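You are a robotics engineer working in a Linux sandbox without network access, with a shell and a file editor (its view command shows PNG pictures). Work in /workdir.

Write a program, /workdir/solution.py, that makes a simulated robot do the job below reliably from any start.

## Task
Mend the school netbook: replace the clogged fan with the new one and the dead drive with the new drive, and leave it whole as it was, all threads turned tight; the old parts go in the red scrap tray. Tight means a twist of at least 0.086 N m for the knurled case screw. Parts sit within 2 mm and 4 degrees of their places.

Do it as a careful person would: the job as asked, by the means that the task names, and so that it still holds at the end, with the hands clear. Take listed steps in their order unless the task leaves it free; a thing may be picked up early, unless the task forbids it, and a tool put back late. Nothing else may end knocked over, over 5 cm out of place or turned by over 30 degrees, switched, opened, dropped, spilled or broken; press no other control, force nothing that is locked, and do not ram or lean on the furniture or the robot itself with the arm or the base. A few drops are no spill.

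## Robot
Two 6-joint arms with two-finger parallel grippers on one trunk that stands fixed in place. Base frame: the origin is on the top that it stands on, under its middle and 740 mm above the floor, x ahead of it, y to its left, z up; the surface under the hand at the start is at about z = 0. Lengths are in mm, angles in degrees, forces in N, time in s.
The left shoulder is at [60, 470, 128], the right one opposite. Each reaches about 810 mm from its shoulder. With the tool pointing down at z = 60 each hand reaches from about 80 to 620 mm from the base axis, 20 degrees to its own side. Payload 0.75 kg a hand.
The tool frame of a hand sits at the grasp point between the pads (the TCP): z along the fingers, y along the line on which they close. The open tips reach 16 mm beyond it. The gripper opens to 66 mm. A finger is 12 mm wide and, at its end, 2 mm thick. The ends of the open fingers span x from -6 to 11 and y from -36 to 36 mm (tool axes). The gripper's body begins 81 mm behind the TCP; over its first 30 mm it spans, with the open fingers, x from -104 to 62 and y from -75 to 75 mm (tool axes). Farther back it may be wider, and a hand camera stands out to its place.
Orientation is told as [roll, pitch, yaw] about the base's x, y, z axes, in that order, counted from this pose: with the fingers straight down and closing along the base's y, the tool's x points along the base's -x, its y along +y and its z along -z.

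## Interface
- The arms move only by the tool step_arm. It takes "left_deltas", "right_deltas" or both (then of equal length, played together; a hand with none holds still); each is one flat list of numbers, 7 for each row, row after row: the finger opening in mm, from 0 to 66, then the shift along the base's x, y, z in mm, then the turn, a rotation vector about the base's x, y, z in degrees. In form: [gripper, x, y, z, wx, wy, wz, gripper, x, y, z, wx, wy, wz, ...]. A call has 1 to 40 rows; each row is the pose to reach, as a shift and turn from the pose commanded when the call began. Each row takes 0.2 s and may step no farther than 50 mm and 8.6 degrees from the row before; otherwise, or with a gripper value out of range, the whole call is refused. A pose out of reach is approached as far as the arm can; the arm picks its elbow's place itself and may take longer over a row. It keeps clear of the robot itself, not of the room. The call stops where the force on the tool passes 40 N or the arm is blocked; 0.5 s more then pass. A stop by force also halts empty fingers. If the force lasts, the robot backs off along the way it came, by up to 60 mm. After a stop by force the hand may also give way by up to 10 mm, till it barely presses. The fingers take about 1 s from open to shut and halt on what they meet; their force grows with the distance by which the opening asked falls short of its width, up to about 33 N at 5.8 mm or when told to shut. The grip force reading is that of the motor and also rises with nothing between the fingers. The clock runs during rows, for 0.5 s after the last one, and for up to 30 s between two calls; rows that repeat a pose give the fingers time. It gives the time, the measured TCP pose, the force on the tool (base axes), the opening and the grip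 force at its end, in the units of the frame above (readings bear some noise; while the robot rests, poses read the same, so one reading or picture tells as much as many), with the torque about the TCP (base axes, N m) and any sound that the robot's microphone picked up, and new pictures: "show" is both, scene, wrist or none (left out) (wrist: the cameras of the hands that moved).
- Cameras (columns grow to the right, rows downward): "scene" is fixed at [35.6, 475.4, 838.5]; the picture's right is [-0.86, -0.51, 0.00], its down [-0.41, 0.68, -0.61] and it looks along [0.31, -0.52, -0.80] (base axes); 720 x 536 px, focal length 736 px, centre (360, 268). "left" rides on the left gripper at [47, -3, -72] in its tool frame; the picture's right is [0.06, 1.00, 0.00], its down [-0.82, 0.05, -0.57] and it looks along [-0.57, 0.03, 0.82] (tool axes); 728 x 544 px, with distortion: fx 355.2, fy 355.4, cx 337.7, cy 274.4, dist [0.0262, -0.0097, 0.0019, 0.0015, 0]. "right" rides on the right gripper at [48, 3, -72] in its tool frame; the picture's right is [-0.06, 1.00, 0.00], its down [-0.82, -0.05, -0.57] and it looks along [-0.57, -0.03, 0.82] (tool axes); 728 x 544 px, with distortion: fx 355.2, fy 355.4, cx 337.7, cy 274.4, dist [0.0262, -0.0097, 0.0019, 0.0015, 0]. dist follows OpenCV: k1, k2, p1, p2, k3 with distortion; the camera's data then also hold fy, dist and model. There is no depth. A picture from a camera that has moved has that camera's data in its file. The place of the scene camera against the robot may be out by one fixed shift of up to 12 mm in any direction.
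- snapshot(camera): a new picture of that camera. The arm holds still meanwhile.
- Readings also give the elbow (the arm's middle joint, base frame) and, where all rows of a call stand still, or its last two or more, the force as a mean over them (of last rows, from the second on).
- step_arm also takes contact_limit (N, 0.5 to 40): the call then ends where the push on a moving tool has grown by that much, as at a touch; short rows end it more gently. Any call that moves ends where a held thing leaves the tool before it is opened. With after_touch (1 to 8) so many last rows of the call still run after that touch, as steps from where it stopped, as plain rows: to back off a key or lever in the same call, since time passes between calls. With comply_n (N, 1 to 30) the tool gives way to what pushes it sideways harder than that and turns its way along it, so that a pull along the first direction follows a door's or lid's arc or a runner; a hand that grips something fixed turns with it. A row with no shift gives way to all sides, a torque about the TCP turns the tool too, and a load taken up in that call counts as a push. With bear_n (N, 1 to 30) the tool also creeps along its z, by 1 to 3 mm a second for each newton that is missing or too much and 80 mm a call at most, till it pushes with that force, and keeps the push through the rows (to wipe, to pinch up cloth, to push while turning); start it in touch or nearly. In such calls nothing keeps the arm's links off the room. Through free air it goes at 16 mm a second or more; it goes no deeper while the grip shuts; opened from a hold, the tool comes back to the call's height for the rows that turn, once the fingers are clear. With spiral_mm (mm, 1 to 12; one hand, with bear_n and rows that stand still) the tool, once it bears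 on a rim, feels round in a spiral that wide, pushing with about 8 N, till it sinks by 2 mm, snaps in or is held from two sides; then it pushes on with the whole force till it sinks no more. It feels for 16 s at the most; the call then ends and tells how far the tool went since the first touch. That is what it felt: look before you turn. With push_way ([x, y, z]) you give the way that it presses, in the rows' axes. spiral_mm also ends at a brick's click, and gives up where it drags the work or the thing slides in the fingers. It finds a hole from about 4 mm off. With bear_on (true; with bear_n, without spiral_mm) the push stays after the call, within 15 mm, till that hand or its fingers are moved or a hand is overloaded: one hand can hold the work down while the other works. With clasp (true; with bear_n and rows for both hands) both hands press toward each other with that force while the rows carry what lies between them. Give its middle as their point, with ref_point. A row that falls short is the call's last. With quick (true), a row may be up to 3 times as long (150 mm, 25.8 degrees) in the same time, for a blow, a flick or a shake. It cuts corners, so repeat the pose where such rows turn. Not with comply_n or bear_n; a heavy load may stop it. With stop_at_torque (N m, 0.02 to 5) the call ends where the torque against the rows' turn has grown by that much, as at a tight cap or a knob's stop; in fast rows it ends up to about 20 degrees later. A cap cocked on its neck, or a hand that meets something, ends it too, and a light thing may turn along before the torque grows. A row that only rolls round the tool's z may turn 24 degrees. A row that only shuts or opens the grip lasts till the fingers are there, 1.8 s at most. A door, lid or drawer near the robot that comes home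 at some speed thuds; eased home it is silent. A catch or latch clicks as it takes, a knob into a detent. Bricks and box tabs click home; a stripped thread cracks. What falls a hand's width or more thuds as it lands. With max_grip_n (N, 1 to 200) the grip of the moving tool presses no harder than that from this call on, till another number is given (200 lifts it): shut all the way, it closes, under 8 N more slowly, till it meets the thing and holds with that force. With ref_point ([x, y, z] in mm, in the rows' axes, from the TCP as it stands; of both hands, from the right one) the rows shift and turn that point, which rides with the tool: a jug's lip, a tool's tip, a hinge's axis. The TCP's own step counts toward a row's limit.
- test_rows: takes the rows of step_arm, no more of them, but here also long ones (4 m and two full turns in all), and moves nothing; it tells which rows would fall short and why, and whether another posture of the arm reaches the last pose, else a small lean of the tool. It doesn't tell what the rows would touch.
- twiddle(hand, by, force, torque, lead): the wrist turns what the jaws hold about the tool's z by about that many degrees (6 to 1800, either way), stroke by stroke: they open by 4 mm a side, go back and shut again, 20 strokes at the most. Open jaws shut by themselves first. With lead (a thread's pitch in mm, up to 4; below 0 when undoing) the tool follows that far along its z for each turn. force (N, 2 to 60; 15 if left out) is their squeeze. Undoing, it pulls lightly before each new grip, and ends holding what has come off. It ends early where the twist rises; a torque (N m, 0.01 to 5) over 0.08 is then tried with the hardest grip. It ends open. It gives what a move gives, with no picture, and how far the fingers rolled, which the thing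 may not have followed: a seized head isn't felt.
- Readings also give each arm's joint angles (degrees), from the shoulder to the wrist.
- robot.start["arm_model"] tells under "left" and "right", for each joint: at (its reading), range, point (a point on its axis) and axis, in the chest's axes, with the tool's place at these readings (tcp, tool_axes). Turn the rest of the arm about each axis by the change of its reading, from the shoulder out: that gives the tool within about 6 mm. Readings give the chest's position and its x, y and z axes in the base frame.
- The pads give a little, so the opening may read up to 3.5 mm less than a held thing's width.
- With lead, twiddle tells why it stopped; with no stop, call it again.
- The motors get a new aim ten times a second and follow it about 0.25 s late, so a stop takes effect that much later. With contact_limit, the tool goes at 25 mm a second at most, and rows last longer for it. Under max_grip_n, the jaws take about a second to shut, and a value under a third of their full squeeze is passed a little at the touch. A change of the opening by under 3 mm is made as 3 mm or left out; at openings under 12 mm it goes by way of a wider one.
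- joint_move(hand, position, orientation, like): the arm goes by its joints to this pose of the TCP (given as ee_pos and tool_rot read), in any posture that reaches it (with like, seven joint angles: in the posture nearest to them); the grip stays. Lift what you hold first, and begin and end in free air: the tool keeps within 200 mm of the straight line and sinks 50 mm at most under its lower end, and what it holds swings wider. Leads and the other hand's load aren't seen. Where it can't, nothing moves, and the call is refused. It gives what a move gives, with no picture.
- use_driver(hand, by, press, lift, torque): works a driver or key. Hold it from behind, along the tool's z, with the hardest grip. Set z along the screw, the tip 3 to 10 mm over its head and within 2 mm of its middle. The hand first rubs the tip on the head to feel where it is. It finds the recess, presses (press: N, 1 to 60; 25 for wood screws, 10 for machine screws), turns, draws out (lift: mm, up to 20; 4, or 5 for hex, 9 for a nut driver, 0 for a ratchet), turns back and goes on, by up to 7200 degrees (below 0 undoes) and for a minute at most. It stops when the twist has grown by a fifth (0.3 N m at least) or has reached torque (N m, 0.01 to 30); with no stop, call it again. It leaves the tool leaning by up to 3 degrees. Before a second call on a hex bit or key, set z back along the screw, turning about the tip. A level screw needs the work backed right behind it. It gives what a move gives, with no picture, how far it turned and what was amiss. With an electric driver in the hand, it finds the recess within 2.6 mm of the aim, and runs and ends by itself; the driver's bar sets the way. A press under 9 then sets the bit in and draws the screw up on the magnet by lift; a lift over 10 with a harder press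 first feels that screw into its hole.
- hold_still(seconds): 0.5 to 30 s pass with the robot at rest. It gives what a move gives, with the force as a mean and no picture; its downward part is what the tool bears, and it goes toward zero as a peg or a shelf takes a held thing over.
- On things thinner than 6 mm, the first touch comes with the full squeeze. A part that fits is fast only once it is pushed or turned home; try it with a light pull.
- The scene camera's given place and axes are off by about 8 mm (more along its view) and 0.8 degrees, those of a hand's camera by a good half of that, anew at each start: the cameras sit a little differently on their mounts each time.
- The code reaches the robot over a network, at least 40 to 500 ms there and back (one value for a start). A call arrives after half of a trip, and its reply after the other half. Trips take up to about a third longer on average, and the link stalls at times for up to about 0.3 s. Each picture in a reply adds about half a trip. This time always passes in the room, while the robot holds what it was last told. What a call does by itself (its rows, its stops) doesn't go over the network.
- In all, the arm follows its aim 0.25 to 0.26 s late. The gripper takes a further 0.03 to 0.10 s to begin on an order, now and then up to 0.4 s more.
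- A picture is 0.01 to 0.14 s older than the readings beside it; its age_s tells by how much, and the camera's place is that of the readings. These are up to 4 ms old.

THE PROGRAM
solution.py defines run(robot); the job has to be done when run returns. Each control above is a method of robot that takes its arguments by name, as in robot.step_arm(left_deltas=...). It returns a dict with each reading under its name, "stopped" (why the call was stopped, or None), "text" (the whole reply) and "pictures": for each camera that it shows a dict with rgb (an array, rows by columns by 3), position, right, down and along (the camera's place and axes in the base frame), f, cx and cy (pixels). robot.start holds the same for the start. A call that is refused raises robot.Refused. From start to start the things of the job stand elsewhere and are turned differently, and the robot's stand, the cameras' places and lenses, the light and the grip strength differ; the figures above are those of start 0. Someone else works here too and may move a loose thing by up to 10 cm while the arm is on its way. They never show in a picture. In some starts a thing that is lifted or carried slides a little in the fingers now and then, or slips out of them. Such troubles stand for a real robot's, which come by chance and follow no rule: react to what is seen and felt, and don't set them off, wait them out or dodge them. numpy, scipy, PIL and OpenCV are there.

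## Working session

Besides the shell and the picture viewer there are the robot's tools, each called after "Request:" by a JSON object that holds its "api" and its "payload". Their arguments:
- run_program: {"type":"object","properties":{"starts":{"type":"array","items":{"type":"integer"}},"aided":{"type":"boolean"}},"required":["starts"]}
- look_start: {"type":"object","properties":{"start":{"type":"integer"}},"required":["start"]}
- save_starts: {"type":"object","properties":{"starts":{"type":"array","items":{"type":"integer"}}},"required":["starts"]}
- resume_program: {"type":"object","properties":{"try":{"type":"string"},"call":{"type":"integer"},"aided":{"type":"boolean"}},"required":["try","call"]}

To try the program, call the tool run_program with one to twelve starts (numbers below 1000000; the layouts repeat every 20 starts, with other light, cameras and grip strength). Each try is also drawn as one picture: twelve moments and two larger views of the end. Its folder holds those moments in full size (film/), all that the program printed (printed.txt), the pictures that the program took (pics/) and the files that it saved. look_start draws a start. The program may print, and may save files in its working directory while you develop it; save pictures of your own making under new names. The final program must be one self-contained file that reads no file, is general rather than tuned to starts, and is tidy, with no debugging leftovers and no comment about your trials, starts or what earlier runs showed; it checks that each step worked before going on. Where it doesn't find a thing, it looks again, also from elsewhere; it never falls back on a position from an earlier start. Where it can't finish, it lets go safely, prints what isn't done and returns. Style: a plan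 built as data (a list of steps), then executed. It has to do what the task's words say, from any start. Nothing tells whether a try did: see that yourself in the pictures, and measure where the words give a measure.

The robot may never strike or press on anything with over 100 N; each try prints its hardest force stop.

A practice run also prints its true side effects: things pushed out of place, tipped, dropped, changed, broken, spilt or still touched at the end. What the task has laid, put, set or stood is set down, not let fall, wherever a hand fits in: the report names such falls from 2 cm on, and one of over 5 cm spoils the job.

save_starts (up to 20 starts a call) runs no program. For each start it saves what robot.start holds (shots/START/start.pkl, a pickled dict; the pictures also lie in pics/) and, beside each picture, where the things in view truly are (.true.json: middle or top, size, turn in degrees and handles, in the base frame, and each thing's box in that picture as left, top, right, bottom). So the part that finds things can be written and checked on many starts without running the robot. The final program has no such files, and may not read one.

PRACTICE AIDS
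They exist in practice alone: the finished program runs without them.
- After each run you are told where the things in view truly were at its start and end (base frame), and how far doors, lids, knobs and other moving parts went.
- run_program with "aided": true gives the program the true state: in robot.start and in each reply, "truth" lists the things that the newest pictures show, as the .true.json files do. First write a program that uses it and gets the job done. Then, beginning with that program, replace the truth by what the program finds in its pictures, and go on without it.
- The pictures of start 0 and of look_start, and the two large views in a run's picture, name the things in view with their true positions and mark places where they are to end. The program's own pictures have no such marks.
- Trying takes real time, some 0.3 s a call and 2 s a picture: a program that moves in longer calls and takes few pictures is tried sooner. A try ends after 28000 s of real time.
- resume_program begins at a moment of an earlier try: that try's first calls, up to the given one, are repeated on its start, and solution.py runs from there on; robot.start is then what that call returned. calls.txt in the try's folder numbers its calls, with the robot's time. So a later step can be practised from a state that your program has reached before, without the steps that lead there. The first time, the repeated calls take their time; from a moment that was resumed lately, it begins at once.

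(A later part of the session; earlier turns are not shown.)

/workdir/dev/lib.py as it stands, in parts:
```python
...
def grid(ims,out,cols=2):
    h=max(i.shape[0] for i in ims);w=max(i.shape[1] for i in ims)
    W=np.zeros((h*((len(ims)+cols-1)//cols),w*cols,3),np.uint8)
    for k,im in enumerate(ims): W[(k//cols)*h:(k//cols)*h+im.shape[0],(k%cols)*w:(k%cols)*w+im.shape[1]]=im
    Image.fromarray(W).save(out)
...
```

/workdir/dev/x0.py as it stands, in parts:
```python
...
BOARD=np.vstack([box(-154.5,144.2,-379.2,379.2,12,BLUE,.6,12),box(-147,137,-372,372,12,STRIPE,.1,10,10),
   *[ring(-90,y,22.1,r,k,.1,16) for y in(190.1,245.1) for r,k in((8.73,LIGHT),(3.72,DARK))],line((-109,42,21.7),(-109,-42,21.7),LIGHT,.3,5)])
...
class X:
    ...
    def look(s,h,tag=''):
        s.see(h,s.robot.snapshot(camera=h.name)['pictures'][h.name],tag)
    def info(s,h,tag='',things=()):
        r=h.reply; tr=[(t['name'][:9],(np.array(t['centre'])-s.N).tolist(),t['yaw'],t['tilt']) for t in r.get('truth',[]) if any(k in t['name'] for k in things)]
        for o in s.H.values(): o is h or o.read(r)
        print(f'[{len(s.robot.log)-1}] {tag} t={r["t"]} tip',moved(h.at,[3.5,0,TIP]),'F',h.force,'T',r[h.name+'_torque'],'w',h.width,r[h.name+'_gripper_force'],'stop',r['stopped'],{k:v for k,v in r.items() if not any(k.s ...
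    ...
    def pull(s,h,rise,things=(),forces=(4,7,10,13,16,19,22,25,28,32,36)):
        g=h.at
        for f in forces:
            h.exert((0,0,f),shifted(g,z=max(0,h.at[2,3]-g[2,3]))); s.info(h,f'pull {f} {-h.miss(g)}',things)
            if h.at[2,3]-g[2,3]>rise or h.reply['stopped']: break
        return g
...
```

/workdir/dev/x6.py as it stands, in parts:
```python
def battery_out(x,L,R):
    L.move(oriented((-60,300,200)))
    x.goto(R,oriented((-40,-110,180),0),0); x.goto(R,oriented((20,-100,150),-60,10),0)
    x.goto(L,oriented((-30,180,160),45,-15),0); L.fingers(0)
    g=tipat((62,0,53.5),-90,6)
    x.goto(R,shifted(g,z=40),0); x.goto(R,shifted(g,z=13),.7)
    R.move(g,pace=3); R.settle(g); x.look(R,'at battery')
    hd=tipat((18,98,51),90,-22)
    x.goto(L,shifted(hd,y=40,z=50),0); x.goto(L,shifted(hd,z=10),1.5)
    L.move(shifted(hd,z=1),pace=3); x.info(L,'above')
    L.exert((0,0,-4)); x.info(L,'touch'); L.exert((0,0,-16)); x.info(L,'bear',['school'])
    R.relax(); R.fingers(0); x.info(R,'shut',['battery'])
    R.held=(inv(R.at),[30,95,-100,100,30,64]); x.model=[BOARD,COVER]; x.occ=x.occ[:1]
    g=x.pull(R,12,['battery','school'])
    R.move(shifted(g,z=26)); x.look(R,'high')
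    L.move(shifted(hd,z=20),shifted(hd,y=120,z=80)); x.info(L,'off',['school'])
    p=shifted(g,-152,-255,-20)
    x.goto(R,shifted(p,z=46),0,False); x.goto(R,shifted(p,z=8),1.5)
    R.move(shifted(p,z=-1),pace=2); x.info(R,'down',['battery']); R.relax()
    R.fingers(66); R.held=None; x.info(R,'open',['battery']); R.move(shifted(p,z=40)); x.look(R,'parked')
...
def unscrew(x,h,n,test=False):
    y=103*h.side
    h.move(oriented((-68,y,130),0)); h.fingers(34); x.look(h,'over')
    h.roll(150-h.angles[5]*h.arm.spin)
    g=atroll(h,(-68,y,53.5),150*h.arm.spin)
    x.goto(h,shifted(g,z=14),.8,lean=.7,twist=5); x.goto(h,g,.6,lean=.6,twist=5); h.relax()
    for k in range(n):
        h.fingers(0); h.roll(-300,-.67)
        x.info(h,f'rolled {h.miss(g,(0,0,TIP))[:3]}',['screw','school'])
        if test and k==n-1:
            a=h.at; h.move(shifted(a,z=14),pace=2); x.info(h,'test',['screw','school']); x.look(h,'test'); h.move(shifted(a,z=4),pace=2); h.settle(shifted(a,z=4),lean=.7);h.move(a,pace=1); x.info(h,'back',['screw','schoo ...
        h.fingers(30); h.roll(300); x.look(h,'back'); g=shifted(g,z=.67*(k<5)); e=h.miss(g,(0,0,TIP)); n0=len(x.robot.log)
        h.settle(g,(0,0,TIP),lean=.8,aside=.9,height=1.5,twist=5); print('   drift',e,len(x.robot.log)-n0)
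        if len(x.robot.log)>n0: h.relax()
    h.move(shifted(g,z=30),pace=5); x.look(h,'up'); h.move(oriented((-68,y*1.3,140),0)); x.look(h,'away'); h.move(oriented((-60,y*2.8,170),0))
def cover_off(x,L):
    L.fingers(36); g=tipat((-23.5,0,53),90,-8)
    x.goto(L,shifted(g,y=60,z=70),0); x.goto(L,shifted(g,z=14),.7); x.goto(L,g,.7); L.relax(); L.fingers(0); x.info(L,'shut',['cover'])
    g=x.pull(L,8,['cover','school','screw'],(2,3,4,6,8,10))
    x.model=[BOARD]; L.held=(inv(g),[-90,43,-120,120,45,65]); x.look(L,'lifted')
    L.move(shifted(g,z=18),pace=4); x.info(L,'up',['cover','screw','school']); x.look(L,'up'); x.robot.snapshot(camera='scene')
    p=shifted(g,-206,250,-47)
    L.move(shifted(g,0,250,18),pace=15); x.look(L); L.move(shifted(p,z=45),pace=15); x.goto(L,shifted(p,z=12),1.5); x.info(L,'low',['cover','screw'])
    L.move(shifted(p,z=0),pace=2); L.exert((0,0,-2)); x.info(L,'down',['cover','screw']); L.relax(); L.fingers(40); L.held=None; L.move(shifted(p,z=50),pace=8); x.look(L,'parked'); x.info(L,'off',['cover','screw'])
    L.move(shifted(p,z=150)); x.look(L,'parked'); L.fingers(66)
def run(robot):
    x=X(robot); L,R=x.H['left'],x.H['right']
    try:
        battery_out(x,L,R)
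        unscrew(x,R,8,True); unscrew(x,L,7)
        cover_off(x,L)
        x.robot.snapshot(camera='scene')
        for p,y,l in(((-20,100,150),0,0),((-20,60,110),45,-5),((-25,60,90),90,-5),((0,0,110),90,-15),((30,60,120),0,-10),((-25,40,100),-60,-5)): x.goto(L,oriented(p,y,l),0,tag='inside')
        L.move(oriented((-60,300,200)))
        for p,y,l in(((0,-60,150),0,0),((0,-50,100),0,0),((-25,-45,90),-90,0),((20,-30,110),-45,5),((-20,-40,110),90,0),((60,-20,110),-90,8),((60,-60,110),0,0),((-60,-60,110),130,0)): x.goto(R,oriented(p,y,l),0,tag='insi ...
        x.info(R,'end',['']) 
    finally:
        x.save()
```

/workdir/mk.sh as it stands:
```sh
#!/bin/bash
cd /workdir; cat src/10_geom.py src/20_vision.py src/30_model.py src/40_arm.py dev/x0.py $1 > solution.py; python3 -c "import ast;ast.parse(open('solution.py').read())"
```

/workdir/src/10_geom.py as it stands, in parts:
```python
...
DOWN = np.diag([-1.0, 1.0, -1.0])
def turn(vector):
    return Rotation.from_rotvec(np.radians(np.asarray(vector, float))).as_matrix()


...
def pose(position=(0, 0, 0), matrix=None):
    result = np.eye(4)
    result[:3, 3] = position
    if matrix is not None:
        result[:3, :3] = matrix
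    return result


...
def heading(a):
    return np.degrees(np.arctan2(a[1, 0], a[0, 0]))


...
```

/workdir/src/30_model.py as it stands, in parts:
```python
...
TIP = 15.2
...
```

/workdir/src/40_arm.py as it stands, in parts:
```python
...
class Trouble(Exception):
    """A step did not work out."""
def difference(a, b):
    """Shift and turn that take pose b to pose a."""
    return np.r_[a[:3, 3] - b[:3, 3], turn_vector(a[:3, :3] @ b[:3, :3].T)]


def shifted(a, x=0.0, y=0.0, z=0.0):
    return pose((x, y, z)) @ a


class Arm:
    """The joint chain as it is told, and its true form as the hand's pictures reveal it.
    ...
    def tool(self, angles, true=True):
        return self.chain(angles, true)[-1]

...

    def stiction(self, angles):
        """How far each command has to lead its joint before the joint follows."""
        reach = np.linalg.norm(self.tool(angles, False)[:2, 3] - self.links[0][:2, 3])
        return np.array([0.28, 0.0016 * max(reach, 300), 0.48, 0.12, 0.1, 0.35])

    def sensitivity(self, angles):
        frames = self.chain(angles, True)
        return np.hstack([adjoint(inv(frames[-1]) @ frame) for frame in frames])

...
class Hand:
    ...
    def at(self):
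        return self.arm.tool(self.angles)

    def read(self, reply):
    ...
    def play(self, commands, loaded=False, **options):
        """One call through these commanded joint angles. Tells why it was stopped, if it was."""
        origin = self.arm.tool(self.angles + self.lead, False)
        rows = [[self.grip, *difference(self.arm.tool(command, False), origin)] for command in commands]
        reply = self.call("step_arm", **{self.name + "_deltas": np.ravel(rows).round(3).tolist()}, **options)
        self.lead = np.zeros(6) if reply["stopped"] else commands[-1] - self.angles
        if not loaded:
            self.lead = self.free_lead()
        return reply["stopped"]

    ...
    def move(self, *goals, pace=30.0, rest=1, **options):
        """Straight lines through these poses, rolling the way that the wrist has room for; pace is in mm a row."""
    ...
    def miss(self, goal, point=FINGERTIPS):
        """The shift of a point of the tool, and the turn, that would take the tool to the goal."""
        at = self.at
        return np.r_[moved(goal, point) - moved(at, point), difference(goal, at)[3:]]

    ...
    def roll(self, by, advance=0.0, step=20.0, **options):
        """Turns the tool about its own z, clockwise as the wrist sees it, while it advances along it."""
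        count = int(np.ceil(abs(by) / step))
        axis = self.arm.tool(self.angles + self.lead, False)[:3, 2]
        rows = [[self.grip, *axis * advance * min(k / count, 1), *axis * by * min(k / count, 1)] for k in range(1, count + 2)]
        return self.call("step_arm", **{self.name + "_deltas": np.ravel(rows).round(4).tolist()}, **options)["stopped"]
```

```bash
cd /workdir && cat > dev/pr.sh <<'E'
#!/bin/bash
grep -v "see#" $1/printed.txt | sed -e 's/stop None//; s/knurled c/s/g; s/school ne/nb/; s/long-life/bat/; s/service c/cov/; s/\.0,/,/g; s/\.0\]/]/g; s/ T \[[^]]*\]//; s/  */ /g; s/, /,/g' | cut -c1-${2:-230}
E
chmod +x dev/pr.sh; dev/pr.sh runs/009_start3
```

```text
fingers 0.8813559322033898
fingers 0.8559322033898306
 goto first [-1.34 -2.8 1.18] then [ 0.47 0.1 0.8 -0.32 -0.07 -0.07] True 4
 goto first [-0.28 -2.01 0.77] then [-0.45 0.33 -0.63 0.39 -0.21 -0.72] True 2
[29] above t=39.3 tip [18.66 97.04 52.78] F [ 2. -1.1 5.9] w 0.0 22.4 
[30] touch t=40.5 tip [18.63 97.14 52.56] F [-2.8 2. 7.1] w 0.0 22.5 
[31] bear t=42.1 tip [18.22 97.98 52.31] F [ 4.6 -9.7 17.7] w 0.0 22.6 ('nb',[0,0,33],-90,0)
[33] shut t=44.8 tip [62.61 -1.68 50.99] F [6.4 7.1 0.5] w 53.7 32.6 ('bat',[62,0,47],-90,0)
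[34] pull 4 [-0.01 0.12 0. 0.11 0.09 -0.09] t=46.2 tip [62.6 -1.57 50.99] F [ 2.3 2.3 -11.2] w 53.7 32.9 ('bat',[62,0,47],-90,0) ('nb',[0,0,33],-90,0)
[35] pull 7 [-0.01 0.22 0.32 0.11 0.09 -0.09] t=47.4 tip [62.61 -1.46 51.3 ] F [ 0.1 -1.5 -12.6] w 53.7 33.0 ('bat',[62,0,47],-90,0) ('nb',[0,0,33],-90,0)
[36] pull 10 [ 0.14 0.24 1.37 0.33 0.37 -0.18] t=48.5 tip [62.75 -1.45 52.36] F [ 0.4 -0.3 -13.2] w 53.7 32.3 ('bat',[62,0,48],-90,0) ('nb',[0,0,33],-90,0)
[37] pull 13 [ 0.04 0.35 3.46 0.35 0.47 -0.29] t=49.7 tip [62.66 -1.34 54.45] F [ -3.8 -5.1 -15. ] w 53.7 32.9 ('bat',[62,0,50],-90,0) ('nb',[0,0,33],-90,0)
[38] pull 16 [ 0.44 1.96 11.72 1.14 0.49 -0.31] t=50.9 tip [63.06 0.27 62.71] F [ 1.3 0.4 -11.4] w 53.7 33.0 ('bat',[63,1,58],-90,4) ('nb',[0,1,33],-90,0)
[39] pull 19 [ 1.02 7.94 32.38 2.77 0.03 -0.04] t=52.3 tip [63.63 6.25 83.37] F [ 5.2 4.5 -6.5] w 54.0 32.7 {'heard': 'pop'} ('bat',[63,5,79],-90,13) ('nb',[0,1,33],-90,0)
[42] off t=57.7 tip [ 19.99 212.9 136.4 ] F [ 8. -6.6 1.1] w 0.0 23.0 ('nb',[0,1,33],-90,0)
 goto first [ 0.99 0.42 -3.55] then [ 0.37 0.24 0.43 -0.26 0.06 0.24] True 2
[47] down t=66.0 tip [ -91.47 -258.41 33.47] F [-2.3 -4.7 20.2] w 53.7 32.5 ('bat',[-93,-254,27],-92,0)
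[49] open t=68.6 tip [ -89.78 -256.65 32.19] F [-2.3 -1.2 2.6] w 65.6 0.0 ('bat',[-93,-254,27],-92,0)
 goto first [-0.64 -1.62 3.66] then [-0.39 -0.3 -0.54 -0.25 0.15 0.14] True 6
 goto first [-0.21 -0.17 1.69] then [-0.42 0.32 0.77 -0.07 0.35 0.19] True 6
[72] rolled [1.88 0.37 0.3 ] t=100.5 tip [ -66.82 -101.68 53.16] F [1.5 4.1 0.9] w 16.5 33.4 ('s',[-68,103,52],-91,0) ('s',[-71,-103,52],-151,0) ('nb',[-1,-1,33],-91,0)
 drift [-0.34 -1.13 2.89 0.99 -0.63 -0.25] 3
[81] rolled [ 1.34 0.36 -1.61] t=116.4 tip [ -66.27 -101.69 55.76] F [3.6 5.6 2.8] w 16.5 33.1 ('s',[-68,103,52],-91,0) ('s',[-71,-103,53],148,0) ('nb',[-1,-1,33],-91,0)
 drift [-0.18 0.18 2.61 0.82 -0.98 -0.42] 3
[90] rolled [ 1.26 0.4 -1.44] t=132.2 tip [ -66.2 -101.72 56.3 ] F [2.7 6.1 3.8] w 16.5 33.2 ('s',[-68,102,52],-91,0) ('s',[-70,-104,54],84,0) ('nb',[-1,-1,33],-91,0)
 drift [-0.28 -0.14 1.85 1.14 -0.23 -0.31] 5
[101] rolled [ 0.86 0.12 -1.14] t=150.6 tip [ -65.78 -101.46 56.62] F [3.3 3.4 2.7] w 16.2 33.0 ('s',[-68,102,52],-91,0) ('s',[-70,-104,54],17,0) ('nb',[-1,-1,33],-91,0)
 drift [-1.48 -2.69 1.72 1.47 -0.97 -0.52] 8
[115] rolled [ 0.17 -0.42 -0.38] t=172.3 tip [ -65.09 -100.93 56.5 ] F [2.8 4.2 3.4] w 16.2 32.9 ('s',[-68,102,52],-91,0) ('s',[-70,-104,55],-46,0) ('nb',[-1,-1,33],-91,0)
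 drift [-2.4 -1.86 2.19 1.64 -1.19 0.29] 4
[125] rolled [ 1.01 0.66 -0.23] t=189.6 tip [ -65.95 -101.97 57.01] F [3.2 5.7 3.8] w 16.2 33.1 ('s',[-68,102,52],-90,0) ('s',[-70,-104,55],-106,0) ('nb',[-1,-1,33],-91,0)
 drift [-0.86 -0.81 2.04 1.08 -1.04 -0.55] 3
[134] rolled [ 1.52 0.74 -1.01] t=205.6 tip [ -66.46 -102.05 57.86] F [0.8 1.6 3.3] w 16.2 33.0 ('s',[-68,102,52],-90,0) ('s',[-70,-104,56],-167,0) ('nb',[-1,-1,33],-91,0)
 drift [ 2.08 -0.02 2.79 0.72 -0.53 -0.54] 2
[142] rolled [-0.55 0.18 -0.91] t=220.5 tip [ -64.37 -101.52 57.72] F [5.6 8.1 0.2] w 16.2 32.9 ('s',[-68,102,52],-90,0) ('s',[-69,-104,56],135,4) ('nb',[-1,-1,33],-90,0)
[143] test t=222.8 tip [ -64.22 -102.28 71.68] F [-0.3 -0.1 -6.3] w 16.2 32.9 ('s',[-68,102,52],-90,0) ('s',[-69,-105,71],135,4) ('nb',[-1,-1,33],-90,0)
[154] back t=236.4 tip [-62.93 -99.67 60.57] F [-3.3 -2.4 5.4] w 16.2 32.8 ('s',[-68,102,52],-90,0) ('s',[-68,-102,59],135,4) ('nb',[-1,-1,33],-90,0)
 drift [ 1.46 -1.71 4.29 1.58 -2.18 -0.09] 9
 goto first [-0.03 0.99 6.5 ] then [ 0.16 -0.22 0.99 -0.31 0.17 0.79] True 2
 goto first [-0.17 0.48 0.14] then [-0.3 0.25 0.89 -0.02 0.3 -0.54] True 3
[186] rolled [1.07 0.38 0.31] t=287.2 tip [-69.34 99.14 53.16] F [ 3.3 -7.1 2.6] w 16.5 33.5 ('s',[-70,103,52],-150,0) ('s',[-37,-93,57],93,44) ('nb',[-2,0,33],-90,0)
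 drift [-3.88 1.41 2.65 -1.68 -0.15 -0.76] 3
[195] rolled [0.81 1. 0.03] t=303.1 tip [-69.08 98.51 54.1 ] F [ 4.6 -7.9 2.4] w 16.5 33.1 ('s',[-70,103,53],152,0) ('s',[-37,-94,57],93,44) ('nb',[-2,0,33],-90,0)
 drift [-2.18 1.49 3.32 -1.66 -0.38 -0.61] 4
[205] rolled [ 1.02 1.17 -2.2 ] t=320.2 tip [-69.32 98.34 57.01] F [ 3.4 -4.7 1.6] w 16.2 32.8 ('s',[-70,103,54],96,0) ('s',[-37,-94,57],93,44) ('nb',[-2,0,33],-90,0)
 drift [-0.54 1.13 1.3 -1.96 -0.66 -0.42] 3
[214] rolled [ 0.78 -2.74 0.66] t=336.3 tip [-69.05 102.25 54.79] F [ 4. -3. 2.3] w 16.2 33.5 ('s',[-70,103,54],40,0) ('s',[-37,-93,57],93,44) ('nb',[-2,0,33],-90,0)
 drift [ 1.4 1.54 3.29 -1.97 -0.84 -0.06] 4
[224] rolled [ 0.65 0.27 -3.14] t=353.5 tip [-68.89 99.24 59.32] F [ 3.9 -5.1 2.8] w 16.2 33.4 ('s',[-69,103,55],-19,0) ('s',[-37,-93,57],93,44) ('nb',[-2,0,33],-90,0)
 drift [-3.61 1.98 0.83 -1.39 -1.64 -0.98] 4
[234] rolled [0.59 1.11 0.54] t=370.8 tip [-68.87 98.4 56.29] F [ 5.3 -8.7 1.9] w 16.2 33.1 ('s',[-70,103,55],-79,0) ('s',[-37,-93,57],93,44) ('nb',[-2,0,33],-90,0)
 drift [-0.99 -0.19 4.56 -2.19 -0.61 -0.68] 3
[243] rolled [ 0.5 -0.45 -1.19] t=386.7 tip [-68.77 99.96 58.03] F [ 5.4 -5. 2.2] w 16.2 33.5 ('s',[-70,103,56],-140,0) ('s',[-37,-93,57],93,44) ('nb',[-2,0,33],-90,0)
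 drift [-0.66 1.72 2.32 -1.41 -0.71 -0.69] 3
 goto first [3.65 2.73 7.99] then [ 0.38 -0.41 -0.33 -0.23 -0.58 -0.07] True 4
 goto first [ 0.73 -2.02 1.49] then [-0.14 -0.34 -0.3 0.58 -0.02 0.04] True 12
[278] shut t=439.6 tip [-23.65 -2.01 53.48] F [ 6.2 -9.2 2.1] w 15.1 32.6 ('cov',[-25,0,54],-90,0)
[279] pull 2 [ 0.35 -1. 2.87 -0.4 -0.2 -0.06] t=440.9 tip [-23.3 -3.01 56.35] F [ 5.3 -11.1 -3.1] w 15.1 33.1 ('cov',[-25,-1,57],-90,0) ('s',[-70,103,56],-139,0) ('s',[-36,-95,61],92,45) ('nb',[-2,0,33],-90,0)
[280] pull 3 [ 0.43 -0.91 6.28 -0.19 -0.3 -0.12] t=442.1 tip [-23.22 -2.92 59.77] F [-2.1 5.3 -8. ] w 15.1 32.8 ('cov',[-24,-1,61],-90,1) ('s',[-70,103,56],-139,0) ('s',[-36,-94,65],92,45) ('nb',[-2,0,33],-90,0)
[281] pull 4 [ 0.47 -0.38 9.08 -0.19 -0.1 -0.15] t=443.3 tip [-23.18 -2.39 62.56] F [-2. 3.6 -8.4] w 15.1 32.8 ('cov',[-24,-1,63],-90,3) ('s',[-70,103,56],-139,0) ('s',[-36,-94,70],92,47) ('nb',[-2,0,33],-90,0)
[283] up t=445.3 tip [-24.17 -0.52 68.4 ] F [-1.3 5. -8.8] w 15.1 33.6 ('cov',[-25,1,69],-90,6) ('s',[-70,103,56],-139,0) ('s',[-37,-92,81],92,50) ('nb',[-2,0,33],-90,0)
 goto first [-83.24 156.38 -60.61] then [ 0.17 -0.42 -1.25 0.05 -0.14 -0.28] True 3
[292] low t=458.0 tip [-229.82 248.41 19.73] F [ 0. -1.6 4.4] w 0.0 24.6 {'stops so far': '3,the hardest at 41 N'} ('cov',[-182,80,58],-110,8) ('s',[-188,191,53],147,7) ('s',[-212,432,9],-81,90)
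[294] down t=461.6 tip [-230.89 252.22 4.19] F [ 2. -1.3 3.1] w 0.0 24.5 {'stops so far': '3,the hardest at 41 N'} ('cov',[-182,80,58],-110,8) ('s',[-188,191,53],147,7) ('s',[-212,432,9],-81,90)
[298] off t=466.9 tip [-229.78 248.62 54.37] F [ 0.1 0.4 -5.3] w 40.0 0.0 {'stops so far': '3,the hardest at 41 N'} ('cov',[-182,80,58],-110,8) ('s',[-188,191,53],147,7) ('s',[-212,432,9],-81,90)
Traceback (most recent call last):
 File "solution.py",line 745,in run
 x.info(R,'end',[''])
 ~~~~~~^^^^^^^^^^^^^^
 File "solution.py",line 670,in info
 r=h.reply; tr=[(t['name'][:9],(np.array(t['centre'])-s.N).tolist(),t['yaw'],t['tilt']) for t in r.get('truth',[]) if any(k in t['name'] for k in things)]
 ~^^^^^^^^^^
KeyError: 'centre'
```

```bash
cd /workdir
ls runs/009_start3/pics | tr '\n' ' ' | cut -c1-1500; cat > dev/v1.py <<'E'
from lib import *
run=sys.argv[1]; S=pickle.load(open(f'runs/{run}/shots.pkl','rb'))
if len(sys.argv)==2:
    for i,s in enumerate(S): print(i,s['h'][0],s['tag'],s['tool'][:3,3].round(),round(heading(s['tool']@pose(matrix=DOWN))),end=' | ')
else:
    ims=[]
    for i in map(int,sys.argv[2:]):
        im=np.ascontiguousarray(S[i]['pic']['rgb'][::-1,::-1,:3]); cv2.putText(im,f"{i} {S[i]['tag']}",(5,15),0,.5,(255,255,0)); ims.append(im)
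    grid(ims,'v/a.png',2)
E
python3 dev/v1.py 009_start3; echo; python3 dev/v1.py 007_start3
```

```text
000_left.json 000_left.png 000_right.json 000_right.png 000_scene.json 000_scene.png 003_right.json 003_right.png 006_right.json 006_right.png 008_left.json 008_left.png 012_right.json 012_right.png 014_right.json 014_right.png 028_right.json 028_right.png 030_left.json 030_left.png 032_left.json 032_left.png 050_right.json 050_right.png 055_right.json 055_right.png 062_right.json 062_right.png 066_right.json 066_right.png 070_right.json 070_right.png 078_right.json 078_right.png 092_right.json 092_right.png 103_right.json 103_right.png 114_right.json 114_right.png 127_right.json 127_right.png 144_right.json 144_right.png 155_right.json 155_right.png 166_right.json 166_right.png 174_right.json 174_right.png 188_right.json 188_right.png 201_right.json 201_right.png 204_right.json 204_right.png 208_left.json 208_left.png 212_left.json 212_left.png 215_left.json 215_left.png 224_left.json 224_left.png 234_left.json 234_left.png 245_left.json 245_left.png 254_left.json 254_left.png 265_left.json 265_left.png 276_left.json 276_left.png 286_left.json 286_left.png 292_left.json 292_left.png 295_left.json 295_left.png 299_left.json 299_left.png 301_left.json 301_left.png 306_left.json 306_left.png 324_left.json 324_left.png 326_left.json 326_left.png 327_scene.json 327_scene.png 329_left.json 329_left.png 332_left.json 332_left.png 340_left.json 340_left.png 342_left.json 342_left.png 345_scene.json 345_scene.png 347_left.json 347_left.png 349_left.json 349_left.png 351_left.json 351
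0 l  [ -2. 153. 231.] -1 | 1 r  [   3. -181.  231.] 6 | 2 r  [ -40. -110.  177.] 0 | 3 r  [  20. -101.  147.] -60 | 4 l  [-30. 180. 158.] 45 | 5 r  [ 61.  -3. 100.] -90 | 6 r  [63. -2. 80.] -90 | 7 r at battery [62. -6. 67.] -90 | 8 l  [ 14. 147. 111.] 90 | 9 l  [ 18. 109.  73.] 91 | 10 r high [63. -8. 92.] -90 | 11 r  [ -89. -262.   57.] -90 | 12 r parked [ -89. -262.   84.] -90 | 13 r over [ -65. -102.  125.] 1 | 14 r  [ -67. -101.   79.] -91 | 15 r  [ -68. -103.   67.] -91 | 16 r back [ -67. -102.   66.] -91 | 17 r back [ -68. -103.   67.] -91 | 18 r back [ -68. -103.   69.] -91 | 19 r back [ -66. -100.   70.] -90 | 20 r back [ -65. -101.   70.] -91 | 21 r back [ -67. -102.   70.] -90 | 22 r back [ -70. -103.   69.] -90 | 23 r test [ -67. -103.   87.] -151 | 24 r back [ -69. -101.   68.] -91 | 25 r up [ -66. -101.  102.] -91 | 26 r away [ -69. -134.  140.] -1 | 27 l over [-67. 102. 123.] -1 | 28 l  [-68. 103.  77.] 145 | 29 l  [-68. 102.  69.] 146 | 30 l back [-64. 101.  67.] 147 | 31 l back [-66. 101.  67.] 147 | 32 l back [-67. 101.  69.] 147 | 33 l back [-69. 101.  68.] 146 | 34 l back [-64. 101.  71.] 147 | 35 l back [-67. 103.  67.] 147 | 36 l back [-67. 101.  70.] 147 | 37 l up [-69. 104. 102.] 146 | 38 l away [-69. 132. 142.] -1 | 39 l  [-23.  68. 130.] 91 | 40 l  [-27.   3.  73.] 90 | 41 l  [-24.   8.  66.] 90 | 42 l lifted [-23.   4.  77.] 90 | 43 l up [-24.   5.  83.] 90 | 44 l  [-25.  10.  90.] 89 | 45 l  [-147.  100.   92.] 84 | 46 l parked [-230.  254.   69.] 90 | 47 l parked [-230.  252.  166.] 90 | 48 l inside [-19. 100. 142.] 0 | 49 l inside [-16.  62.  97.] 45 | 50 l inside [-24.  58.  81.] 90 | 51 l inside [ -3.  -2. 104.] 90 | 52 l inside [ 30.  61. 118.] 0 | 53 l inside [-22.  43. 102.] -60 | 54 r inside [  3. -61. 143.] 0 | 55 r inside [ -0. -50.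  92.] 0 | 56 r inside [-26. -46.  84.] -90 | 57 r inside [ 19. -29. 107.] -45 | 58 r inside [-17. -39. 108.] 90 | 59 r inside [ 60. -20. 105.] -90 | 60 r inside [ 62. -59. 101.] 0 | 61 r inside [-57. -62. 112.] 130 | 
0 l  [ -2. 153. 231.] -1 | 1 r  [   3. -181.  231.] 6 | 2 r  [ -41. -110.  178.] 0 | 3 r  [  19. -101.  148.] -60 | 4 l  [-30. 182. 158.] 44 | 5 r  [ 61. -15. 100.] -91 | 6 r  [ 62. -12.  81.] -90 | 7 r at battery [ 62. -14.  66.] -90 | 8 l  [ 10. 127. 109.] 90 | 9 l  [11. 87. 70.] 91 | 10 r lifted [ 64. -17.  83.] -90 | 11 l holding [21. 76. 63.] 89 | 12 r high [ 61. -16.  92.] -90 | 13 r  [ -90. -266.  123.] -90 | 14 r  [ -92. -270.   57.] -90 | 15 r parked [ -92. -268.   82.] -90 | 16 r  [ -92. -250.  110.] 0 | 17 r  [ -38. -149.  116.] -39 | 18 r  [ 52. -67. 123.] 0 | 19 r  [ 64. -38. 120.] -90 | 20 r  [ 61. -55. 108.] 90 | 21 r  [ -71. -104.   80.] 0 | 22 r  [ -66. -101.   69.] 0 | 23 r tw [ -72. -104.   67.] 164 | 24 r tw [ -66. -103.   67.] -125 | 25 r tw [ -68. -101.   66.] -124 | 26 r screw up [ -68. -102.   82.] -124 | 
```

```bash
cd /workdir && python3 - <<'E'
import sys; sys.path.insert(0,'dev')
from lib import *
A=pickle.load(open('runs/009_start3/shots.pkl','rb')); B=pickle.load(open('runs/007_start3/shots.pkl','rb'))
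ims=[]
for S,i in((A,10),(B,18),(B,19),(B,20),(A,23),(A,43)):
    im=np.ascontiguousarray(S[i]['pic']['rgb'][::-1,::-1,:3]); cv2.putText(im,f"{i} {S[i]['tag']}",(5,15),0,.5,(255,255,0)); ims.append(im)
grid(ims,'v/a.png',2)
E
```

```text
(no output)
```

View /workdir/v/a.png

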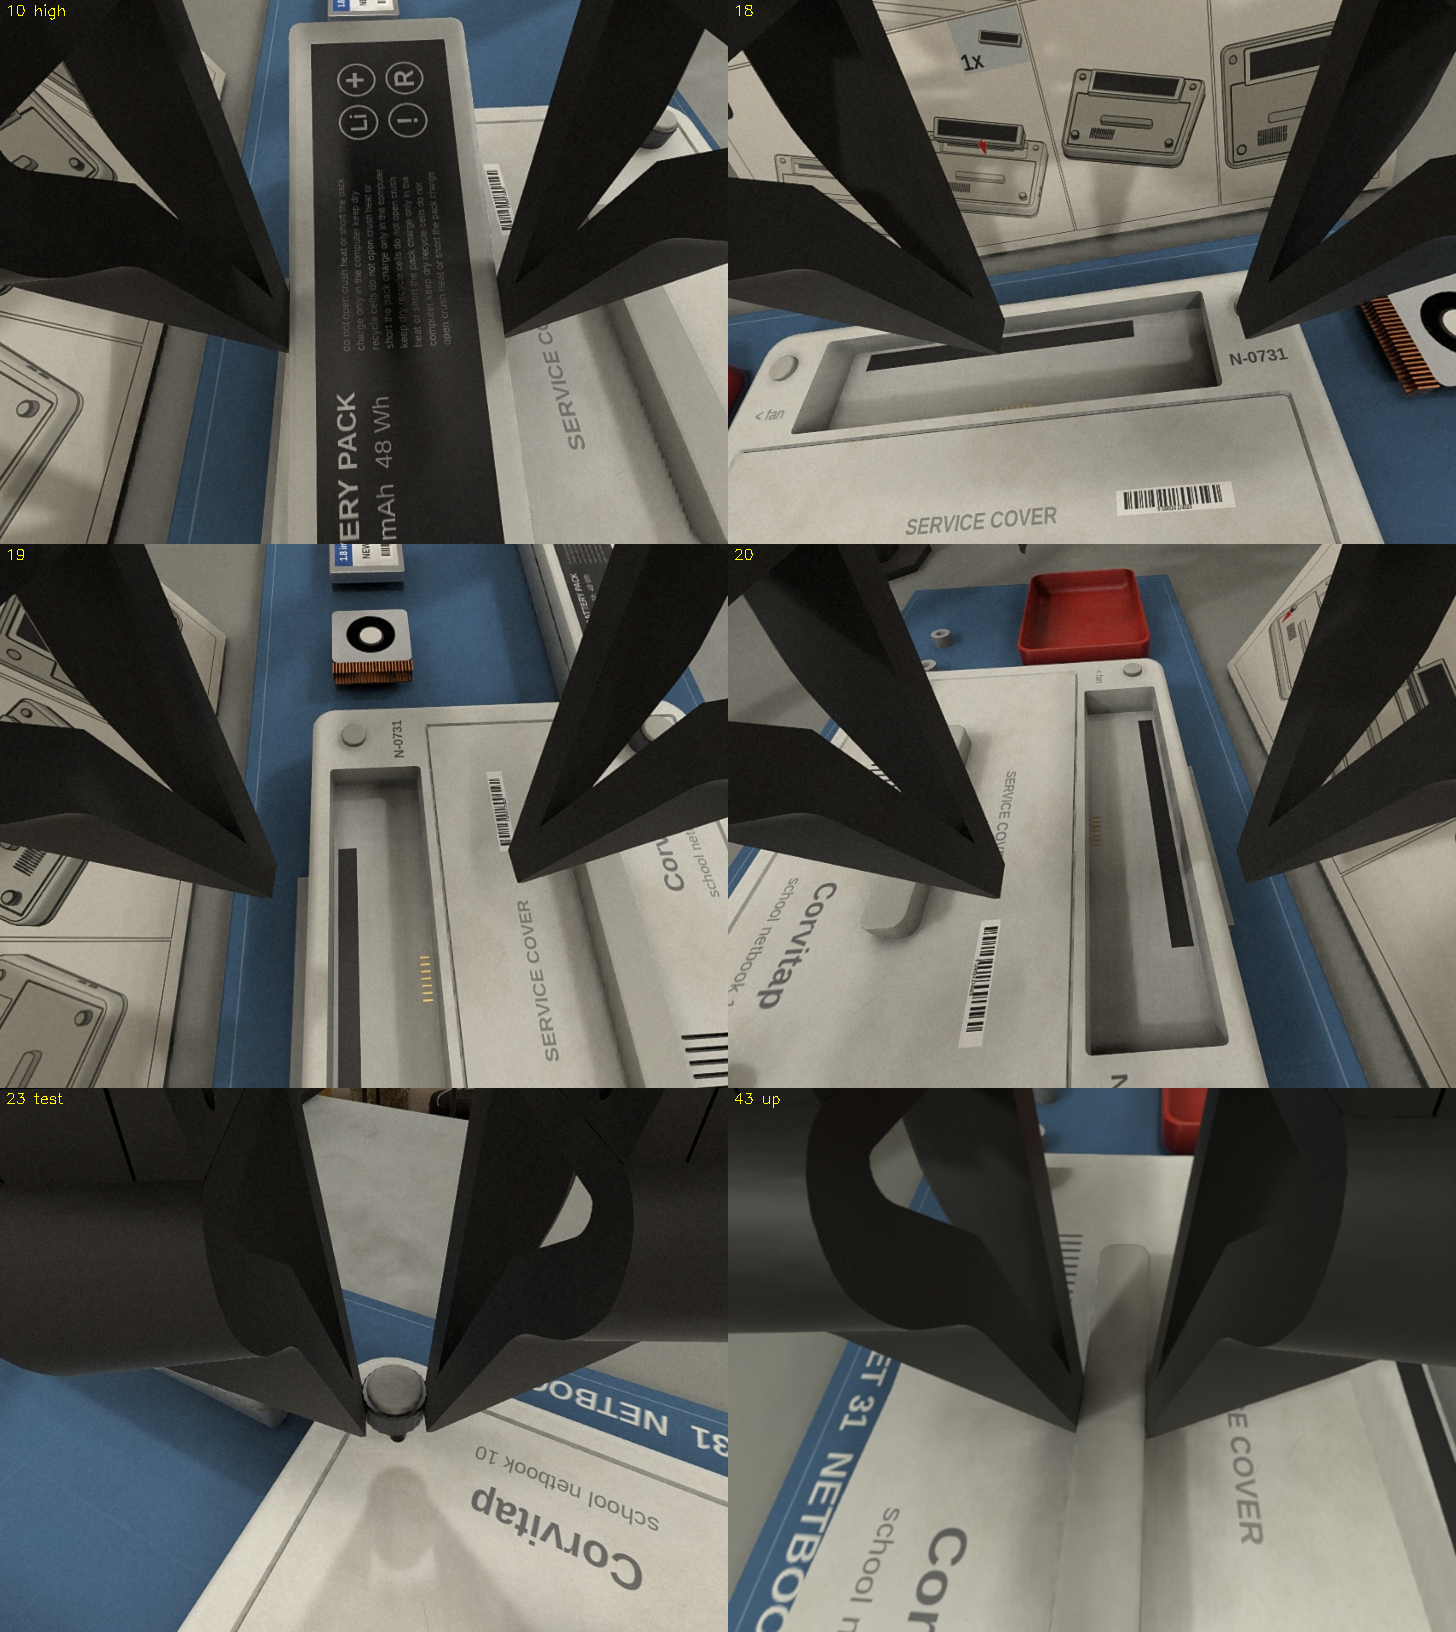

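```bash
cd /workdir && cat > dev/k12.py <<'E'
import os; os.environ['PARTS']='10,20,30,40'
from lib import *
for run in sys.argv[1:]:
  L=pickle.load(open(f'runs/{run}/log.pkl','rb')); st=L[0][2]
  for h in('left','right'):
    arm=Arm(st['arm_model'][h],pose(st['chest position'],np.array(st['chest axes']).T))
    def rd(r): return pose(r[h+'_ee_pos'],Rotation.from_euler('xyz',r[h+'_tool_rot'],degrees=True).as_matrix()@DOWN)
    C=pose(rd(st)[:3,3],DOWN); rows=[]
    for i,(n,k,r) in enumerate(L[1:],1):
        if h+'_deltas' not in k: continue
        if r['stopped'] or 'bear_n' in k: break
        D=np.reshape(k[h+'_deltas'],(-1,7))[:,1:]
        C=pose(C[:3,3]+D[-1,:3],turn(D[-1,3:])@C[:3,:3]); M=rd(r); d=difference(C,M)
        u=M[:2,3]-arm.links[0][:2,3]; reach=np.linalg.norm(u); u=np.r_[u/reach,0]; v=np.cross([0,0,1],u)
        rows.append([i,reach,r[h+'_joint angles'][6],*d[:3],d[:3]@u,d[3:]@v,d[3:]@u,d[5]])
    R=np.array(rows); print(run,h,len(R),'start',st[h+'_ee_pos'],st[h+'_tool_rot'],' cols: i reach q6 dx dy dz drad pitch roll yaw')
    for c in np.array_split(R,8): print('  ',c.mean(0).round(1),c.std(0)[5:].round(1))
E
python3 dev/k12.py 009_start3 003_start1; python3 - <<'E'
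import pickle
for s in range(0,20,2):
    st=pickle.load(open(f'/workdir/shots/{s}/start.pkl','rb')); print(s,st['left_ee_pos'],st['left_tool_rot'],st['right_ee_pos'],st['right_tool_rot'])
E
```

```text
009_start3 left 105 start [338.3, 100.0, 229.8] [1.0, 0.8, -0.4]  cols: i reach q6 dx dy dz drad pitch roll yaw
   [ 66.1 464.1  67.7   1.   -2.   -3.6   2.3  -0.9   0.    0.1] [9.1 5.5 1.5 0.3 0.4]
   [ 186.2  469.2 -103.9    1.2   -3.9    0.9    4.1   -1.6   -0.1    0.5] [3.4 1.6 0.5 0.1 0.4]
   [200.7 469.7 -58.    0.2  -4.4   1.9   4.   -1.7  -0.2   0.2] [2.5 1.2 0.3 0.1 0.4]
   [ 215.4  468.1 -104.1    1.7   -4.3    1.4    4.6   -1.7   -0.1    0.4] [3.2 1.6 0.5 0.2 0.4]
   [229.7 469.4 -58.    1.2  -3.8   1.6   4.   -1.7  -0.    0.4] [3.  1.3 0.4 0.1 0.4]
   [ 244.4  468.5 -104.    -0.2   -4.1    0.8    3.6   -1.7   -0.2    0.2] [4.7 1.4 0.6 0.1 0.3]
   [261.5 522.2 128.9   1.9  -2.9   2.9   3.4  -1.7  -0.1   0.4] [5.6 2.3 0.5 0.2 0.3]
   [276.1 576.1 151.9   2.9  -4.1   8.5   4.9  -2.3  -0.1   0.4] [7.3 2.  0.9 0.1 0.1]
009_start3 right 145 start [346.2, -232.9, 231.7] [-0.7, 0.9, 0.2]  cols: i reach q6 dx dy dz drad pitch roll yaw
   [ 19.5 525.7 135.2   2.    1.8   8.6   2.7  -2.    0.   -0.2] [10.3  2.8  1.3  0.2  0.2]
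   [ 48.6 365.6 128.    1.8   3.4   4.1   3.8  -1.9   0.1  -0.2] [14.1  3.2  1.9  0.2  0.3]
   [ 70.6 380.7 117.1   1.7   1.8   1.2   2.4  -1.3   0.   -0.3] [3.2 1.1 0.6 0.1 0.2]
   [ 90.7 380.2  83.8   2.    1.5   0.1   2.4  -1.4  -0.   -0.3] [2.2 1.7 0.3 0.1 0.3]
   [110.4 380.9  83.9   2.9   2.1   0.6   3.4  -1.5   0.   -0.3] [1.5 1.5 0.3 0.2 0.4]
   [130.3 380.4  83.4   1.5   1.5   0.1   2.1  -1.4   0.   -0.2] [3.  1.4 0.5 0.1 0.3]
   [150.5 381.1 -65.7   2.    1.5  -0.2   2.4  -1.2  -0.   -0.3] [3.5 1.9 0.6 0.1 0.4]
   [235.7 413.2  96.5   2.    2.2   2.4   3.   -1.6   0.   -0.2] [3.9 1.5 0.5 0.1 0.3]
003_start1 left 106 start [312.0, 165.9, 231.0] [0.9, 0.8, -0.3]  cols: i reach q6 dx dy dz drad pitch roll yaw
   [143.3 361.   64.1   2.   -2.6  -0.5   3.3  -1.2   0.    0.3] [1.8 1.9 0.2 0.1 0.2]
   [ 176.   384.    90.5   12.9 -118.     1.8  100.3   -9.9    3.4  -19.4] [  3.5 119.   17.    6.9  57.6]
   [ 194.   403.9   57.1   29.3 -297.5    3.8  265.3  -10.6    7.6  -83.8] [ 4.9 18.5 23.8 12.6  3.6]
   [ 211.3  369.2    1.5   28.8 -299.1    1.5  251.8    2.3  -12.4  -87. ] [ 4.9 26.9  9.8  5.   0.4]
   [ 228.6  418.9   61.5   28.9 -299.     3.7  267.9  -14.    -6.3  -86.7] [ 4.3 10.3  5.3 11.8  1.3]
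   [ 244.2  401.1   66.1   28.9 -298.3    2.   282.1   -8.5  -14.1  -87.3] [1.6 2.4 1.5 0.8 0.3]
   [ 259.8  397.6   65.3   29.6 -299.5    0.8  283.4   -9.   -13.7  -87.4] [1.9 1.5 1.7 0.9 0.3]
   [ 275.5  390.7   63.    29.6 -298.4    2.2  277.3   -8.8  -14.2  -87.2] [ 1.7 22.6  2.6  1.5  0.4]
003_start1 right 106 start [322.8, -141.1, 230.7] [-0.9, 0.9, 0.3]  cols: i reach q6 dx dy dz drad pitch roll yaw
   [ 13.1 377.1  60.4  -0.7   2.4  -0.9   1.9  -1.3  -0.1  -0.4] [1.6 1.  0.2 0.1 0.1]
   [ 35.4 400.7  53.4   0.9   2.1  -0.3   2.4  -1.3  -0.2  -0.2] [4.6 2.4 0.6 0.2 0.3]
   [ 53.3 418.8  44.5   1.2   2.2   1.3   2.5  -1.6  -0.1  -0.4] [2.9 2.5 0.5 0.1 0.2]
   [ 70.7 318.   68.2   2.2   1.5  -1.7   2.6  -1.2  -0.1  -0.4] [4.3 2.1 0.6 0.2 0.3]
   [ 87.8 428.7  58.4   0.8   3.5   0.    3.5  -1.4  -0.   -0.3] [4.4 2.2 0.5 0.2 0.4]
   [103.4 412.   65.7   0.8   2.    1.6   2.1  -1.5  -0.2  -0.4] [1.9 1.5 0.3 0.2 0.3]
   [119.  408.3  64.4   1.    2.9   2.9   3.   -1.8  -0.2  -0.4] [2.7 1.4 0.4 0.2 0.2]
   [134.8 392.8  60.5  -0.4   1.7   0.7   1.5  -1.4  -0.1  -0.2] [1.8 1.2 0.2 0.2 0.3]
0 [329.7, 124.9, 230.7] [0.9, 0.8, -0.3] [312.5, -164.4, 231.8] [-1.0, 0.6, 0.3]
2 [345.9, 70.5, 230.1] [1.1, 0.8, -0.3] [310.9, -166.8, 231.4] [-0.9, 0.8, 0.4]
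4 [345.5, 68.9, 229.3] [1.2, 0.8, -0.4] [358.9, -213.1, 231.6] [-0.7, 0.9, 0.3]
6 [341.8, 86.4, 229.8] [1.0, 0.9, -0.4] [314.4, -161.6, 271.9] [-1.0, 0.6, 0.3]
8 [275.5, 87.2, 279.0] [1.2, 0.7, -0.4] [318.0, -151.1, 231.6] [-0.9, 0.7, 0.3]
10 [346.3, 67.5, 229.1] [1.1, 0.8, -0.3] [336.5, -247.9, 273.0] [-0.7, 0.9, 0.3]
12 [331.4, 121.7, 230.6] [1.0, 0.8, -0.3] [317.2, -154.0, 231.2] [-0.8, 0.8, 0.5]
14 [346.4, 67.0, 229.6] [1.1, 0.8, -0.4] [313.7, -160.4, 231.5] [-0.9, 0.7, 0.3]
16 [339.9, 93.0, 230.0] [1.0, 0.8, -0.3] [337.6, -246.9, 277.0] [-0.7, 0.8, 0.2]
18 [341.5, 90.8, 261.7] [1.1, 0.8, -0.3] [360.4, -210.2, 231.3] [-0.9, 1.0, 0.2]
```

```bash
cd /workdir && python3 - <<'E'
s=open('src/40_arm.py').read()
i=s.index('    def stiction(self'); j=s.index('    def sensitivity(')
s=s[:i]+'''    def reach(self, angles):
        return np.linalg.norm(self.tool(angles, False)[:2, 3] - self.links[0][:2, 3])

    def stiction(self, angles):
        """How far each command has to lead its joint before the joint follows."""
        return np.array([0.28, 0.0016 * max(self.reach(angles), 300), 0.48, 0.12, 0.1, 0.35])

    def order(self, angles):
        """The pose to ask for so that the arm, sagging under its own weight, aims at these angles."""
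        return self.tool(angles - np.array([0, 0.0022 * self.reach(angles), 0.55, 0, 0, 0]), False)

'''+s[j:]
s=s.replace('''        origin = self.arm.tool(self.angles + self.lead, False)
        rows = [[self.grip, *difference(self.arm.tool(command, False), origin)] for command in commands]''','''        origin = self.arm.order(self.angles + self.lead)
        rows = [[self.grip, *difference(self.arm.order(command), origin)] for command in commands]''')
s=s.replace("axis = self.arm.tool(self.angles + self.lead, False)[:3, 2]","axis = self.arm.order(self.angles + self.lead)[:3, 2]")
open('src/40_arm.py','w').write(s)
s=open('dev/x0.py').read()
s=s.replace("if any(k in t['name'] for k in things)]","if 'centre' in t and any(k in t['name'] for k in things)]")
open('dev/x0.py','w').write(s)
s=open('dev/x6.py').read()
s=s.replace("unscrew(x,R,8,True); unscrew(x,L,7)","unscrew(x,R,9); unscrew(x,L,9)").replace("z=.67*(k<5)","z=.58*(k<8)").replace("-300,-.67","-300,-.58")
s=s.replace("g=x.pull(R,12,['battery','school'])","g=x.pull(R,12,['battery','school'],(6,22,28)); x.look(R,'pulled')").replace("R.move(shifted(g,z=26)); x.look(R,'high')","R.move(shifted(g,z=45)); x.look(R,'high')").replace("shifted(p,z=46)","shifted(p,z=65)")
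s=s.replace("x.info(h,f'rolled {h.miss(g,(0,0,TIP))[:3]}',['screw','school'])","k in(0,6,7,8) and x.info(h,f'rolled {h.miss(g,(0,0,TIP))[:3]}',['screw','school'])")
s=s.replace("    x.model=[BOARD]; L.held","    if L.at[2,3]<g[2,3]+8 or [t for t in L.reply['truth'] if 'cover' in t['name']][0]['tilt']>2: raise Trouble('stuck')\n    x.model=[BOARD]; L.held")
open('dev/x6.py','w').write(s)
E
./mk.sh dev/x6.py
```

```text
(no output)
```

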